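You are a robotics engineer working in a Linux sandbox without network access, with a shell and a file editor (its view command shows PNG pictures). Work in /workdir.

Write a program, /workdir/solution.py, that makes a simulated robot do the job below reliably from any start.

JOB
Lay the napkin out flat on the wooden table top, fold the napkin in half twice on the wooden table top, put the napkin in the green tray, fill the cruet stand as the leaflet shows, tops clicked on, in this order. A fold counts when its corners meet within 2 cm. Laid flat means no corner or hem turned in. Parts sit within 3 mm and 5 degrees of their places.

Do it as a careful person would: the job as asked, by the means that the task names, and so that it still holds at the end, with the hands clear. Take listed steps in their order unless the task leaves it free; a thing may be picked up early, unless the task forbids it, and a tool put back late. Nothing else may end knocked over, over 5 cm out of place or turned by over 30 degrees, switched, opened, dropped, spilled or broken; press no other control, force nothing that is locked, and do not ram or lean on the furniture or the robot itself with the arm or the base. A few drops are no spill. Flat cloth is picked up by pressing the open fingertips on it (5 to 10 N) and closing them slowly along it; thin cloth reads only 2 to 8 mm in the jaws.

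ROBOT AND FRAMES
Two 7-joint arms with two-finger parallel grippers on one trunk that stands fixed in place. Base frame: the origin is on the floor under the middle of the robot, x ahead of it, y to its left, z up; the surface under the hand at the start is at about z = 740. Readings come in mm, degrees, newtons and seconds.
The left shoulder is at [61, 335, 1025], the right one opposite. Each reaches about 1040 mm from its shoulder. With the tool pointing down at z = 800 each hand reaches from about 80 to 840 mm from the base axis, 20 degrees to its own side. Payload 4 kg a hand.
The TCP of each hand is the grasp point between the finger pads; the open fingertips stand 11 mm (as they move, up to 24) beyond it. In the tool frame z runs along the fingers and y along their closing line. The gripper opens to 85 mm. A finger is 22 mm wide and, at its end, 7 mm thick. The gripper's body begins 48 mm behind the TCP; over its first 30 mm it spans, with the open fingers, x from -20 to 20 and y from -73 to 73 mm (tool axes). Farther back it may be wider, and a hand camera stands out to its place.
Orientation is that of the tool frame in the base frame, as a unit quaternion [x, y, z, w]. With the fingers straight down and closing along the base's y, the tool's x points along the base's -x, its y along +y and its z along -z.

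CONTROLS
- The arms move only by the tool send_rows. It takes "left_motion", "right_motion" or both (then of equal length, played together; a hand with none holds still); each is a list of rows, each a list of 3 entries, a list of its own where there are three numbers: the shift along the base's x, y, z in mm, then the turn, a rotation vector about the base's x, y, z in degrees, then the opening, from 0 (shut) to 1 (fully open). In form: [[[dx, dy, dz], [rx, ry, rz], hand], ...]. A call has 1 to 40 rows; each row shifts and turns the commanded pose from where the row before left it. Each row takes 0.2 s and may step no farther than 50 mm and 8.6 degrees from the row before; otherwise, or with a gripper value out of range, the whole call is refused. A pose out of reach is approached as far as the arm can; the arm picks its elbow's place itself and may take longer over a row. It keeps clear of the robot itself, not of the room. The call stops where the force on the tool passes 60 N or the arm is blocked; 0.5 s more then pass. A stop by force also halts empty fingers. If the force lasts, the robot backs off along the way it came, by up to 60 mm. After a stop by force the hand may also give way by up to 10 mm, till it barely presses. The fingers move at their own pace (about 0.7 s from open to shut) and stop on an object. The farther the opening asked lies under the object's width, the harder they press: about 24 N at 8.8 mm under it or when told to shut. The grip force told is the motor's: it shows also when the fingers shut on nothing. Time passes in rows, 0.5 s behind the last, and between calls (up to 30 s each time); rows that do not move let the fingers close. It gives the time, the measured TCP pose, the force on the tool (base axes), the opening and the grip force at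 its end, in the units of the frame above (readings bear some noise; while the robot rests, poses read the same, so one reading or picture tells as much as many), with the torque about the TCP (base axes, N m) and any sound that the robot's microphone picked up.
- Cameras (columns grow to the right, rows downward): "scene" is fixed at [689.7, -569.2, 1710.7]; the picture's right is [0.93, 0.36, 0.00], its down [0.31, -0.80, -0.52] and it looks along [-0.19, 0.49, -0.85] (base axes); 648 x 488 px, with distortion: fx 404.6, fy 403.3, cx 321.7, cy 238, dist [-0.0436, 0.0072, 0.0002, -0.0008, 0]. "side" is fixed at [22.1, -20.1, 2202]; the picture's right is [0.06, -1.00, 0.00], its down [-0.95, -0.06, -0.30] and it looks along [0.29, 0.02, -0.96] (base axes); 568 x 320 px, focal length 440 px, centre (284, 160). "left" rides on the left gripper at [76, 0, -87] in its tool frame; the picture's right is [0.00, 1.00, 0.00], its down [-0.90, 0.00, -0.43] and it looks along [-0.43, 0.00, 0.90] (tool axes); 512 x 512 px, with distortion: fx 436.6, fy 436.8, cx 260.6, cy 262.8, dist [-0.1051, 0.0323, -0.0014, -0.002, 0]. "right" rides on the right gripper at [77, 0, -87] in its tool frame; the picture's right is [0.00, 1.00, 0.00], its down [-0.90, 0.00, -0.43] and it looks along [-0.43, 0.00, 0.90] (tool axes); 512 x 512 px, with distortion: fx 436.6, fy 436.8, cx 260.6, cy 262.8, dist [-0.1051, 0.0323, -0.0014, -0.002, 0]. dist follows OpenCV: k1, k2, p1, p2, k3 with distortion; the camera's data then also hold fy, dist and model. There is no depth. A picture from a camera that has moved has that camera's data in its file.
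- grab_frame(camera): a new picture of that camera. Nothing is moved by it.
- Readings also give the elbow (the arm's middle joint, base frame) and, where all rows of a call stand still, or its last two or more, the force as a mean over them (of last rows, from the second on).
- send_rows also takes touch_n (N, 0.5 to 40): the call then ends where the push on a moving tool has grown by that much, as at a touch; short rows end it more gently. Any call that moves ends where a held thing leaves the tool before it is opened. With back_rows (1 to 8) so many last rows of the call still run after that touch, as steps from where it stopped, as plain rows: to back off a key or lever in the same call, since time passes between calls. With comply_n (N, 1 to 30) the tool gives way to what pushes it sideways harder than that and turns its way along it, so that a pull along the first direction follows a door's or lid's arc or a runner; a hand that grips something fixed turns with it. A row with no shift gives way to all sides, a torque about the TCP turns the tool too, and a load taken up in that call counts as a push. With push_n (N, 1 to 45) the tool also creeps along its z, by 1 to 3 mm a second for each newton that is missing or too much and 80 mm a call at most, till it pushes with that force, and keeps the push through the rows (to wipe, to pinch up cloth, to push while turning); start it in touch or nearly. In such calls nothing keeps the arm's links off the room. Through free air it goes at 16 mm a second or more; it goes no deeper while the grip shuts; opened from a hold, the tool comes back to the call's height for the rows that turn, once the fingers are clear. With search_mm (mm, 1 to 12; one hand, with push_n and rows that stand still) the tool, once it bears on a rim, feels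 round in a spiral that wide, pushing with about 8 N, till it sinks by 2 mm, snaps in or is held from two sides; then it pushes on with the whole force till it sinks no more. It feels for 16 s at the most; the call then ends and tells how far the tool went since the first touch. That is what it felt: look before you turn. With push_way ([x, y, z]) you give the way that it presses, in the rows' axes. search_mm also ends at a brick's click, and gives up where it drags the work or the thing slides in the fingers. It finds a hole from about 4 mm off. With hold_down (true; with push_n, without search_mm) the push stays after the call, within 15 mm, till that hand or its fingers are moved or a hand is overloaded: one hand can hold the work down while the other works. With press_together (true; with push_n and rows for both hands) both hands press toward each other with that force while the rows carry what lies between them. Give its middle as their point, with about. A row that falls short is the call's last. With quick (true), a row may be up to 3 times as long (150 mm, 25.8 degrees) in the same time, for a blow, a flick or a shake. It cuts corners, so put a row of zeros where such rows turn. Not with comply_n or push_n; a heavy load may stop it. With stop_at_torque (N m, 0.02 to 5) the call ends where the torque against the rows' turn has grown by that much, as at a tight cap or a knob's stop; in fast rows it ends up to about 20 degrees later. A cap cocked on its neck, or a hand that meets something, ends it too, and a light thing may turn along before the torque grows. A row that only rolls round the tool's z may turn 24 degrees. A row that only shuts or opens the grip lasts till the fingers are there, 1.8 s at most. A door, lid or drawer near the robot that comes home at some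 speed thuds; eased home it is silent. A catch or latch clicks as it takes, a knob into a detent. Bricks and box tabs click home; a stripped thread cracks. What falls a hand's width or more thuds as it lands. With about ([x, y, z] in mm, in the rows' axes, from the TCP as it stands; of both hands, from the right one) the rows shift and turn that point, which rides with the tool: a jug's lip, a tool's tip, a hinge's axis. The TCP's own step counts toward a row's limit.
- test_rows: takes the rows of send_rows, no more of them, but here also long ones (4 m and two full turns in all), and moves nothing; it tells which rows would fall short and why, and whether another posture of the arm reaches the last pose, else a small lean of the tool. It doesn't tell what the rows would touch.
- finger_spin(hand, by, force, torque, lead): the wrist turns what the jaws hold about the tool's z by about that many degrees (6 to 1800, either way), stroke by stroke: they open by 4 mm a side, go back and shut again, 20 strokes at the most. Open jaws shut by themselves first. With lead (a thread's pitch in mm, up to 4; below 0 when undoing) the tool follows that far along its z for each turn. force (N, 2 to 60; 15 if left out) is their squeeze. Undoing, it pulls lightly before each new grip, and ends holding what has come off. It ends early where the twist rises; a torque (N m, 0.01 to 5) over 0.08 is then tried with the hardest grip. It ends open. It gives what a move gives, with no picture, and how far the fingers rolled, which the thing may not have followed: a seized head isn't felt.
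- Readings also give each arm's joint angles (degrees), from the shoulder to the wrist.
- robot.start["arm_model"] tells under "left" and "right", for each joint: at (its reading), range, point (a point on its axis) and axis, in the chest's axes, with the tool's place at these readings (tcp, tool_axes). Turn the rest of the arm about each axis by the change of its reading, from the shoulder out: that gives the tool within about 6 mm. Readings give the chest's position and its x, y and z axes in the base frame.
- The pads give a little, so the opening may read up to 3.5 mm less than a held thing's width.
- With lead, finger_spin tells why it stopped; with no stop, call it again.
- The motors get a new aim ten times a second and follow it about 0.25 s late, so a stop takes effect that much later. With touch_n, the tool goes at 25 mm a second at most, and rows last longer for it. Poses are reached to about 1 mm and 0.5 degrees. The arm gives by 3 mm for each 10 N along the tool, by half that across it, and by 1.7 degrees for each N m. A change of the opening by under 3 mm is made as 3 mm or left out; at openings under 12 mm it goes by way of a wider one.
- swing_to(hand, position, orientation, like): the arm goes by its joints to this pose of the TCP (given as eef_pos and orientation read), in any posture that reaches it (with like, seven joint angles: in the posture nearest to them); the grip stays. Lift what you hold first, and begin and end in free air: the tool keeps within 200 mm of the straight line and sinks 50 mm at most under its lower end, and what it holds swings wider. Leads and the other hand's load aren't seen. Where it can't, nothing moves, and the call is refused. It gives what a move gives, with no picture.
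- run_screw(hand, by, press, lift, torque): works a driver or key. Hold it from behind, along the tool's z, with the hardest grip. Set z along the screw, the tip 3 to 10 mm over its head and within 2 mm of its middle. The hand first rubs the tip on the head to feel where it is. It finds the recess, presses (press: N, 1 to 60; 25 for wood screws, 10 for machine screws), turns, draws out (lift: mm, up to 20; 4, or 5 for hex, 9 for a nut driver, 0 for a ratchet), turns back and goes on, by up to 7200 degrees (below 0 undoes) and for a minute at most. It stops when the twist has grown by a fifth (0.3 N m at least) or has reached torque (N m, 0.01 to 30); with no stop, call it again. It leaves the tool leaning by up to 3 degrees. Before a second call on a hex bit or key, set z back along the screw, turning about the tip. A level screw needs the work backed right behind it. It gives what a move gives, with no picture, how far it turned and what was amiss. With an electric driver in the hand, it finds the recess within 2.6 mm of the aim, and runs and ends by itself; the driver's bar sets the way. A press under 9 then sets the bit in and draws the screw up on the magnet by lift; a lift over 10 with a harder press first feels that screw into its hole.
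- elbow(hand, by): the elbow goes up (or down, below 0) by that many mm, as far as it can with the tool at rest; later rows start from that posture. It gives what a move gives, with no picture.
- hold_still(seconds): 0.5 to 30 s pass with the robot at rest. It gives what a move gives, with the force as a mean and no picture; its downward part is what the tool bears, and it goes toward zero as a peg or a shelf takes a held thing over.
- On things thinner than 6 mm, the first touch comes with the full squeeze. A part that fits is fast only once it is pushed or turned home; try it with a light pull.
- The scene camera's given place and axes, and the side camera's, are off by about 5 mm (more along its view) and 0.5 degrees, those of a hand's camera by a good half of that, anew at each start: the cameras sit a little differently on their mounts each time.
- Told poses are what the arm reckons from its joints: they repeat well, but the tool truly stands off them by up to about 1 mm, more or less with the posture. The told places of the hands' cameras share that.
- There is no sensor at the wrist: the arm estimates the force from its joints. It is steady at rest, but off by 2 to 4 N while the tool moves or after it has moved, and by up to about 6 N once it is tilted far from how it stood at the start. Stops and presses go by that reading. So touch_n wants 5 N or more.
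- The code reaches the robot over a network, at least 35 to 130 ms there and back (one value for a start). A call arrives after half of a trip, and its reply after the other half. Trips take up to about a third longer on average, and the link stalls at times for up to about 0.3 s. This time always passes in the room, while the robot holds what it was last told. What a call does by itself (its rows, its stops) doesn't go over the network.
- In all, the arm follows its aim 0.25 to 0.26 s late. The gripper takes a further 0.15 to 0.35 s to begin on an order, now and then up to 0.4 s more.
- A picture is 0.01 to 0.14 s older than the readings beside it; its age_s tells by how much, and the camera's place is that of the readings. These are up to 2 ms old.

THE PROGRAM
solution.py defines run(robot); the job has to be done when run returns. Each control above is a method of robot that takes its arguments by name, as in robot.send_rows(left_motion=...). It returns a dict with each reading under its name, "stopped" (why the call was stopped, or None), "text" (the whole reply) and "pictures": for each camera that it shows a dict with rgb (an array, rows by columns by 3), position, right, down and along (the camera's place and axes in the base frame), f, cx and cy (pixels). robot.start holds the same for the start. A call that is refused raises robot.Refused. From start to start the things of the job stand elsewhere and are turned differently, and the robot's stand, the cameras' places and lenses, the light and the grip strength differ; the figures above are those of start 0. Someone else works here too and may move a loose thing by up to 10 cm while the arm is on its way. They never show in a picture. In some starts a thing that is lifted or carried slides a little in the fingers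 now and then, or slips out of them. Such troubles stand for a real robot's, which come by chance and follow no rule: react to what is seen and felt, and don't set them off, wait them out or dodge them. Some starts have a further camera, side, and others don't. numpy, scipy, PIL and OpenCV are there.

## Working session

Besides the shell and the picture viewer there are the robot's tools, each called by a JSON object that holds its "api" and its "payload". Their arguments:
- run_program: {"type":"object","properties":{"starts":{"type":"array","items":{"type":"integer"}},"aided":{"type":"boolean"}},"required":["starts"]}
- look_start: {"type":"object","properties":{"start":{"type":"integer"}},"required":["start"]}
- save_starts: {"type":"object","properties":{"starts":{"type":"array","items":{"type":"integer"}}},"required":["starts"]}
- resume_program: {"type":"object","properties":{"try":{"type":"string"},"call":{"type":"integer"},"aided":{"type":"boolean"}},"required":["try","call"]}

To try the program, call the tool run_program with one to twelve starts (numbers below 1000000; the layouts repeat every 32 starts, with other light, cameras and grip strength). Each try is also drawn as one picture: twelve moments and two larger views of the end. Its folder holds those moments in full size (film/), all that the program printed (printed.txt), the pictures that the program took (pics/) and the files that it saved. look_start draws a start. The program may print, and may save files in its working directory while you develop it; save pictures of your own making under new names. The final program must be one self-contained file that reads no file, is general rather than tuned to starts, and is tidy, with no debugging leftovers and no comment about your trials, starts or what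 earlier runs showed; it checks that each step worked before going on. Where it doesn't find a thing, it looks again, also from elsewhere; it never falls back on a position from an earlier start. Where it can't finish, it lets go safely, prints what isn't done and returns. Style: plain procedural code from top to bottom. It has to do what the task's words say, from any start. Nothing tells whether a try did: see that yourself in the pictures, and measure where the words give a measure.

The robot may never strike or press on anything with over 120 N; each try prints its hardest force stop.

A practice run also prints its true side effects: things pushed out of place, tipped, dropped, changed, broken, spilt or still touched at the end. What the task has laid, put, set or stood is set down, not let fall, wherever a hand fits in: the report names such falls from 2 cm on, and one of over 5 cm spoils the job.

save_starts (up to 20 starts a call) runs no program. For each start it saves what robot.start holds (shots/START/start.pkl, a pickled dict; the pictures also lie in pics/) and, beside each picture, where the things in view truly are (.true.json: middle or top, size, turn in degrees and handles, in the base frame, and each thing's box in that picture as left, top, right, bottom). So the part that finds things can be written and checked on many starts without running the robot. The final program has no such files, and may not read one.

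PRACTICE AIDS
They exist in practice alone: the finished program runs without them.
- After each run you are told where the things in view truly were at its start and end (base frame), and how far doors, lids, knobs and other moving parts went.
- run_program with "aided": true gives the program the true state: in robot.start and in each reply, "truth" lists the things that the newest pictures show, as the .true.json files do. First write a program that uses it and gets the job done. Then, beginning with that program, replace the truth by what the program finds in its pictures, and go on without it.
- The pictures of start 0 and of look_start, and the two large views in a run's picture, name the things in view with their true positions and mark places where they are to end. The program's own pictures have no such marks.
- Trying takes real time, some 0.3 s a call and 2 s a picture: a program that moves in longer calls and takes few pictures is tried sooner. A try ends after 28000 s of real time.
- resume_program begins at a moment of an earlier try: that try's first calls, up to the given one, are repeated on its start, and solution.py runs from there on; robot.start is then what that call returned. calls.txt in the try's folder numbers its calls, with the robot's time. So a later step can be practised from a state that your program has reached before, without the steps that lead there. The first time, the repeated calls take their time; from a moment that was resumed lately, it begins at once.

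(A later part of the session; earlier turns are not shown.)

View /workdir/view/a.png

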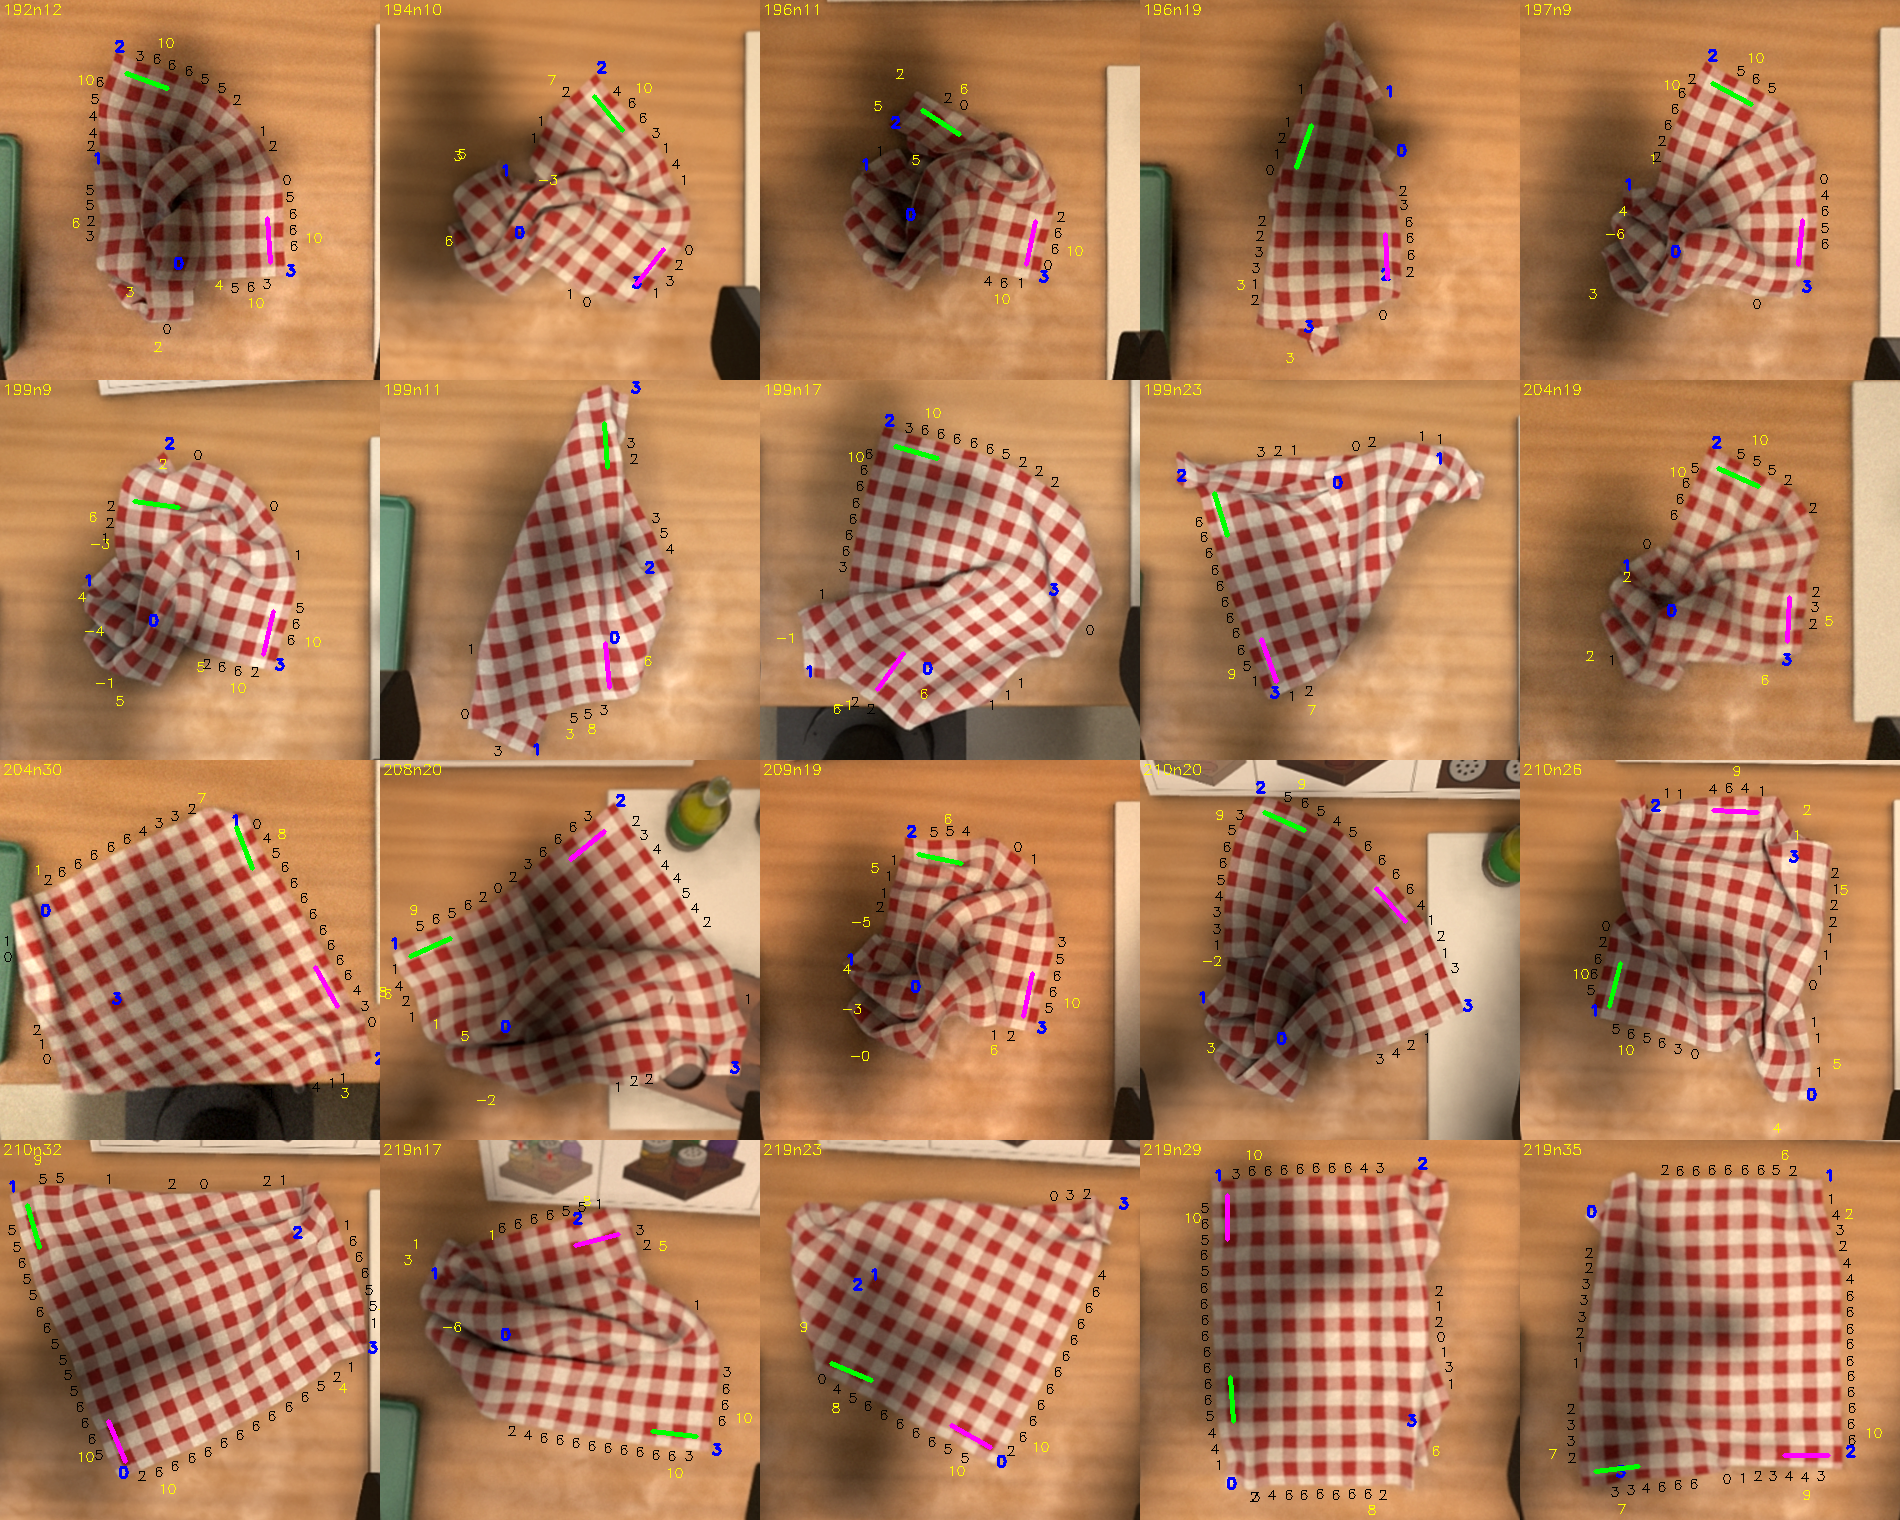

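```bash
cd /workdir; ls; ls dev; wc -l dev/p[0-9]*.py; cat dev/x10.py; cat dev/xlib.py
```

```text
__pycache__
dev
pics
runs
shots
solution.py
start0
view
b1.py
base0.py
build.sh
cam.py
cl.sh
crop.py
crops.py
data.py
ed.py
jc.txt
jd.txt
lab.sh
labbase.py
layout.py
lg.py
m3.py
m4.py
m5.py
mock.py
mock2.py
mont.py
moves.py
nl.py
old
old_p7.txt
old_p7b.txt
p0_core.py
p1_look.py
p2_room.py
p3_find.py
p4_survey.py
p5_parts.py
p6_cloth.py
p7_napkin.py
p8_job.py
p9_run.py
plab.sh
show.sh
story.py
t1.py
t10.py
t11.py
t12.py
t13.py
t14.py
t15.py
t16.py
t17.py
t18.py
t19.py
t2.py
t20.py
t21.py
t22.py
t23.py
t24.py
t25.py
t3.py
t4.py
t5.py
t6.py
t7.py
t8.py
t9.py
truth.py
v.py
x1.py
x10.py
x2.py
x3.py
x4.py
x5.py
x6.py
x7.py
x7.sh
x7base.py
x8.py
x9.py
xcloth.py
xlib.py
zoom.py
   257 dev/p0_core.py
   134 dev/p1_look.py
   154 dev/p2_room.py
   228 dev/p3_find.py
   181 dev/p4_survey.py
   368 dev/p5_parts.py
   134 dev/p6_cloth.py
   616 dev/p7_napkin.py
    35 dev/p8_job.py
    11 dev/p9_run.py
  2118 total
def run(robot):
    xinit(robot); napkin_traces(); globals().update(MOST_FOLDS=1)
    f=choose_holds
    def capped(*a):
        if state['reply']['clock']>CAP: raise Unfinished('time cap')
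        return f(*a)
    globals()['choose_holds']=capped
    before('comb_out',lambda:tips('pre',('left','right'))); after('comb_out',lambda:tips('combed',('left','right')))
    before('fold_second',lambda:peek('strip',('right',))); after('take_loose_corners',lambda:peek('taken',('right',)))
    if guarded(first_look) and guarded(clear_work_area): guarded(do_napkin)
CAP=330


import time, json, traceback
LOG=open('log.txt','w'); JL=open('joints.txt','w')
np.set_printoptions(suppress=True,linewidth=170,precision=1)
def log(*a):
    print(*a,file=LOG,flush=True)
X={'n':0,'calls':0,'truth':{},'tag':''}
class Spy:
    def __init__(s,robot): s.r=robot; s.start=robot.start; s.Refused=robot.Refused
    def __getattr__(s,name):
        def call(**k):
            r=getattr(s.r,name)(**k); X['calls']+=1
            if 'right_eef_pos' in r: print(X['calls'],name,r['clock'],*(f"{h[0]} {np.round(r[h+'_eef_pos'])} {np.round(r[h+'_joint angles'])}" for h in HANDS),file=JL,flush=True)
            if name=='grab_frame':
                X['n']+=1; h=k['camera']; p=r['pictures'][h]; f=f"x{X['n']:03d}_{X['tag']}"; X['file']=f
                cv2.imwrite(f+'.png',p['rgb'][:,:,::-1]); d={a:(v.tolist() if hasattr(v,'tolist') else v) for a,v in p.items() if a!='rgb'}
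                if h in HANDS: d.update(hand=h,tcp=position(h).tolist(),axes=orientation(h).tolist(),opening=opening(h))
                d['truth']=X['last']=r.get('truth') or []; json.dump(d,open(f+'.json','w'))
            elif name=='send_rows':
                hs=[h for h in HANDS if h+'_motion' in k]; o={a:v for a,v in k.items() if 'motion' not in a}
                extra=[l for l in r['text'].split('\n') if l.startswith(('heard','the right tool','the left tool')) or 'short' in l]
                if o or r['stopped'] or extra or X.get('all') or (len(k[hs[0]+'_motion'])==1 and not any(k[hs[0]+'_motion'][0][0])):
                    log(f"    c{X['calls']} t{r['clock']:.0f}",*(f"{h[0]}{np.array(r[h+'_eef_pos'])} F{np.array(r[h+'_contact_force']).round()} o{r[h+'_opening']}" for h in hs),o or '',(r['stopped'] or '').split(':',1)[-1][:46],[e[:130] for e in extra] or '',reading(hs[0],'joint angles').round() if 'short' in r['text'] else '')
            elif name=='test_rows' and 'fall short' in r['text']: log('    test:',r['text'][:170].replace('\n',' ').replace('(1 is at the shoulder)',''),reading([h for h in HANDS if h+'_motion' in k][0],'joint angles').round())
            elif name=='elbow': log('    elbow',reading(k['hand'],'joint angles').round(),'->',np.round(r[k['hand']+'_joint angles']))
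            return r
        return call
def true_of(name):
    return [t for t in X.get('last',[]) if t['name']=={'pourer':'pourer','top':'shaker top'}.get(KINDS.get(name),{'stand':'cruet stand'}.get(name,name))]
def short(a):
    if isinstance(a,dict): return a.get('name','{}')
    if isinstance(a,(float,np.floating)): return f'{a:.0f}'
    return a if isinstance(a,(str,int,bool)) else ''
def trace(name,after=None):
    f=globals()[name]
    def g(*a,**k):
        old=X['tag']; X['tag']=(name+'-'+str(short(a[0]) if a else '')).replace(' ','-').strip('-')
        if not after: log(f"{name} {' '.join(str(short(x)) for x in a)} c{X['calls']} t{state['reply']['clock']:.0f}")
        try: r=f(*a,**k)
        except Lost: log('  LOST in',name); raise
        finally: X['tag']=old
        if after: after(r,*a)
        return r
    g.__name__=name; globals()[name]=g
def a_locate(r,name,yaw):
    s=state[name]; c=s['foot']+s['axis']*height_of(name)/2; T=true_of(name); t=min(T,key=lambda t:distance(t['centre'],c)) if T else None
    log('  locate',name,X['file'][:4],c.round(),f"tilt {tilt_of(s['axis']):.0f} to {heading(s['axis']):.0f} s{s['score']:.2f}",*(('err',c-t['centre'],'tilt',t['tilt']) if t else ()))
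def a_stand(r,yaw,*a):
    s=state['stand']; T=true_of('stand')
    log('  stand',X['file'][:4],s['foot'].round(),f"s{s['score']:.2f}",*(('err',s['foot']+13*UP-T[0]['centre'],round(wrap(s['yaw']-T[0]['yaw'],90),1)) if T else ()))
    if not a and state['placed']:
        n=state['placed'][-1]; c=seat_of(n)+UP*height_of(n)/2; T=true_of(n)
        if T: t=min(T,key=lambda t:distance(t['centre'],c)); log('  PLACED',n,'true-seat',t['centre']-c,'tilt',t['tilt'])
def a_take(r,name,up): log('  took',name,*(('foot',r['foot'],'pitch',round(np.degrees(np.arctan2(r['axis'][0],-r['axis'][2]))),'gf',state['reply']['right_gripper_force']) if r else ('NONE',)))
def xinit(robot):
    state.update(robot=Spy(robot),reply=robot.start,cameras={},placed=[],clicks=0,random=np.random.default_rng(0),grip={h:(85.0 if robot.start[h+'_opening']>80 else 0.0 if robot.start[h+'_opening']<9 else robot.start[h+'_opening']) for h in HANDS})
    for n in('survey','set_aside','lay_ready','recover','mount','park_stand','fit_in','press_home','first_look'): trace(n)
    trace('locate',a_locate); trace('locate_stand',a_stand); trace('take',a_take); trace('sits_in_place',lambda r,n:log('  sits',n,r)); before('let_go',lambda:'held' in state and 'stand' in state and log('  depth',round(foot_height(state['held'])-seat_of(state['held']['name'])[2],1))); X['t0']=time.time()
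def guarded(f,*a):
    try: f(*a); log('DONE',f.__name__,f"t{state['reply']['clock']:.0f} real {time.time()-X['t0']:.0f}"); return True
    except Unfinished as e: log('UNFINISHED',f.__name__,e)
    except Exception: log('CRASH',traceback.format_exc()[-900:])

def plan_png(shape,tag,marks=()):
    p=shape['picture']; o=np.arange(-200,200,1.0); mid=(shape['outline'].min(0)+shape['outline'].max(0))/2; P=np.stack(np.meshgrid(mid[0]-o,mid[1]-o,[741.],indexing='ij'),-1)[:,:,0]
    im=cv2.remap(p['rgb'][:,:,::-1].copy(),project(p,P).astype(np.float32),None,cv2.INTER_CUBIC); px=lambda q:(int(round(mid[1]-q[1]+200)),int(round(mid[0]-q[0]+200)))
    for q in shape['outline'][::5]: cv2.circle(im,px(q),0,(255,255,0),-1)
    for i,q in enumerate(shape['truth'].get('own_corners',[])): cv2.putText(im,str(i),px(q),0,0.45,(255,0,0),2); cv2.circle(im,px(q),2,(255,0,0),-1)
    for a,b,col in marks: cv2.line(im,px(a),px(b),col,2)
    cv2.putText(im,tag,(4,392),0,0.6,(0,255,255),2); cv2.imwrite(shape['file'],im)
def a_see(shape,*a):
    T=true_of('napkin'); t=shape['truth']=T[0] if T else {}; c,sides,stray=as_rectangle(shape); shape['file']='n'+X['file'][1:4]+'.png'; X['shape']=shape
    C=np.array(t.get('own_corners',np.zeros((4,3)))); d=lambda i,j:round(distance(C[i],C[j])); D=sorted(d(i,j) for i in range(4) for j in range(i))
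    shape['tag']=f"{t.get('lies_open')} "+(f"gap {D[-1]}" if D[-1]<60 else f"gaps {D[0]},{D[1]}" if D[1]<60 else '')+f" st{stray:.0f}"; plan_png(shape,shape['tag'])
    log('  SEE',shape['file'],shape['tag'],'sides',sides.round(),'z',C[:,2]-740,'top',t.get('top_z'),'mid',c.mean(0).round())
def a_pinch(r,poses,width,*a):
    log('  pinch',width,*(f"{h[0]} yaw {yaw_and_lean(p[1])[0]:.0f} lean {np.linalg.norm(yaw_and_lean(p[1])[1]):.0f} o{opening(h)}" for h,p in poses.items()))
    if 'shape' in X: plan_png(X['shape'],X['shape']['tag'],[((p[0]+p[1][:,2]*24-p[1][:,1]*width/2),(p[0]+p[1][:,2]*24+p[1][:,1]*width/2),(0,255,0) if h=='left' else (255,0,255)) for h,p in poses.items()])
def a_corners(r,shape):
    C=np.array(X['shape']['truth'].get('own_corners',np.zeros((4,3))))[:,:2]
    log('  corners',*(f"{a['worth']:.2f}/{b['worth']:.2f}{a['red']}:{np.argmin(D)}@{D.min():.0f}".replace(', ','') for a,b in r if a['red'] and max(a['worth'],b['worth'])>0 for D in [np.linalg.norm(C-(a['point']-37*a['along']-15*a['inward']),axis=1)]),'hems',sum(not a['red'] and a['worth']>0.2 for a,b in r))
def a_relief(r,s,p):
    o=np.arange(-200,200,1.0); mid=(s['outline'].min(0)+s['outline'].max(0))/2; P=np.stack(np.meshgrid(mid[0]-o,mid[1]-o,indexing='ij'),-1)
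    im=cv2.applyColorMap(np.clip((sample(s['relief'],(P-s['origin'])[...,::-1]/2)+2)*10,0,255).astype(np.uint8),cv2.COLORMAP_TURBO)
    M=np.zeros((400,400),np.uint8); cv2.fillPoly(M,[np.round((mid-s['outline']+200)[:,::-1]).astype(np.int32)],1); im[M==0]=0; cv2.imwrite('h'+s['file'][1:],im)
def tips(tag,cams=('scene',)):
    for c in cams: X['tag']=tag+'-'+c; state['robot'].grab_frame(camera=c)
    if not true_of('napkin'): return log('  TIP',tag,'unseen')
    C=np.array(true_of('napkin')[0]['own_corners']); out=[]
    for h in HANDS:
        t=fingertips(h); k=int(np.argmin(np.linalg.norm(C-t,axis=1))); d=C[k]-t
        out.append(f"{h[0]}{k} out {d[1]*SIDE[h]:.0f} x {d[0]:.0f} z{C[k][2]-740:.0f} o{opening(h)} |")
    log('  TIP',tag,X['file'][:4],*out)
def a_lay(r,start,end,floor,hang,angle,span,turns):
    log('  laid',start.round(),end.round(),f'span {span:.0f}',*(f"{h[0]} o{opening(h)} err {np.linalg.norm(position(h)-pair_at(end,floor+6,angle,span,turns)[h][0]):.0f}" for h in turns))
    pass
def napkin_traces():
    for n in('spread','smooth','fetch_napkin','fold_first','fold_second','put_in_tray','uncover_stand','slide_pressed'): trace(n)
    trace('see_napkin',a_see); trace('pinch_up',a_pinch); trace('possible_holds',a_corners); trace('add_relief',a_relief); trace('lay_down',a_lay); trace('corners_meet',a_meet)
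    trace('choose_holds',lambda r,*a:log('  holds',r and ''.join('C' if h['red'] else 'a' for h in r['holds'].values())+f" span {r['span']:.0f} way {r['way']} angle {r['angle']:.0f} final {share_a_hem(*r['holds'].values())} worth {[round(h['worth'],2) for h in r['holds'].values()]}"))
    trace('locate_tray',lambda r:log('  tray',state['tray']))
def a_meet(r,shape,loose=0):
    c=np.roll(as_rectangle(shape)[0],-loose,axis=0); L=shape['outline'][np.linalg.norm(shape['outline']-c[0],axis=1)<60]; o=heading(c[0]-c[2])
    log('  MEET',bool(r),shape['tag'],[round(distance(*L[np.argmax(L@direction(o+np.array([-a,a])),axis=0)])) for a in (27,31,35)] if len(L) else '',(np.array(shape['truth'].get('own_corners',np.zeros((4,3))))-[0,0,740]).astype(int).tolist())

def resumed(robot,board,tray,leaflet):
    r=robot.hold_still(seconds=0.5); robot.start.update({k:v for k,v in r.items() if k not in robot.start})
    robot.start.setdefault('arm_model',{'left':{'axis':[[0,0,-1]]*7,'tool_axes':[[0,0,-1]]*3},'right':{'axis':[[0,0,1]]*7,'tool_axes':[[0,0,-1]]*3}})
    xinit(robot); napkin_traces(); state['reply']=r
    for k,v in (('board',board),('tray',tray),('leaflet',leaflet)): state[k]={'foot':np.array([v[0],v[1],740.]),'yaw':v[2]}
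def peek(tag,cams=('scene',)):
    for c in cams: X['tag']=tag+'-'+c; state['robot'].grab_frame(camera=c)
    T=true_of('napkin')
    if T: C=np.array(T[0]['own_corners']); log('  PEEK',tag,X['file'][:4],(C-[0,0,740]).astype(int).tolist(),'top',T[0]['top_z'],[opening(h) for h in HANDS])
def before(name,f):
    g=globals()[name]; globals()[name]=lambda *a,**k:(f(),g(*a,**k))[1]
def after(name,f):
    g=globals()[name]; globals()[name]=lambda *a,**k:(g(*a,**k),f())[0]
```

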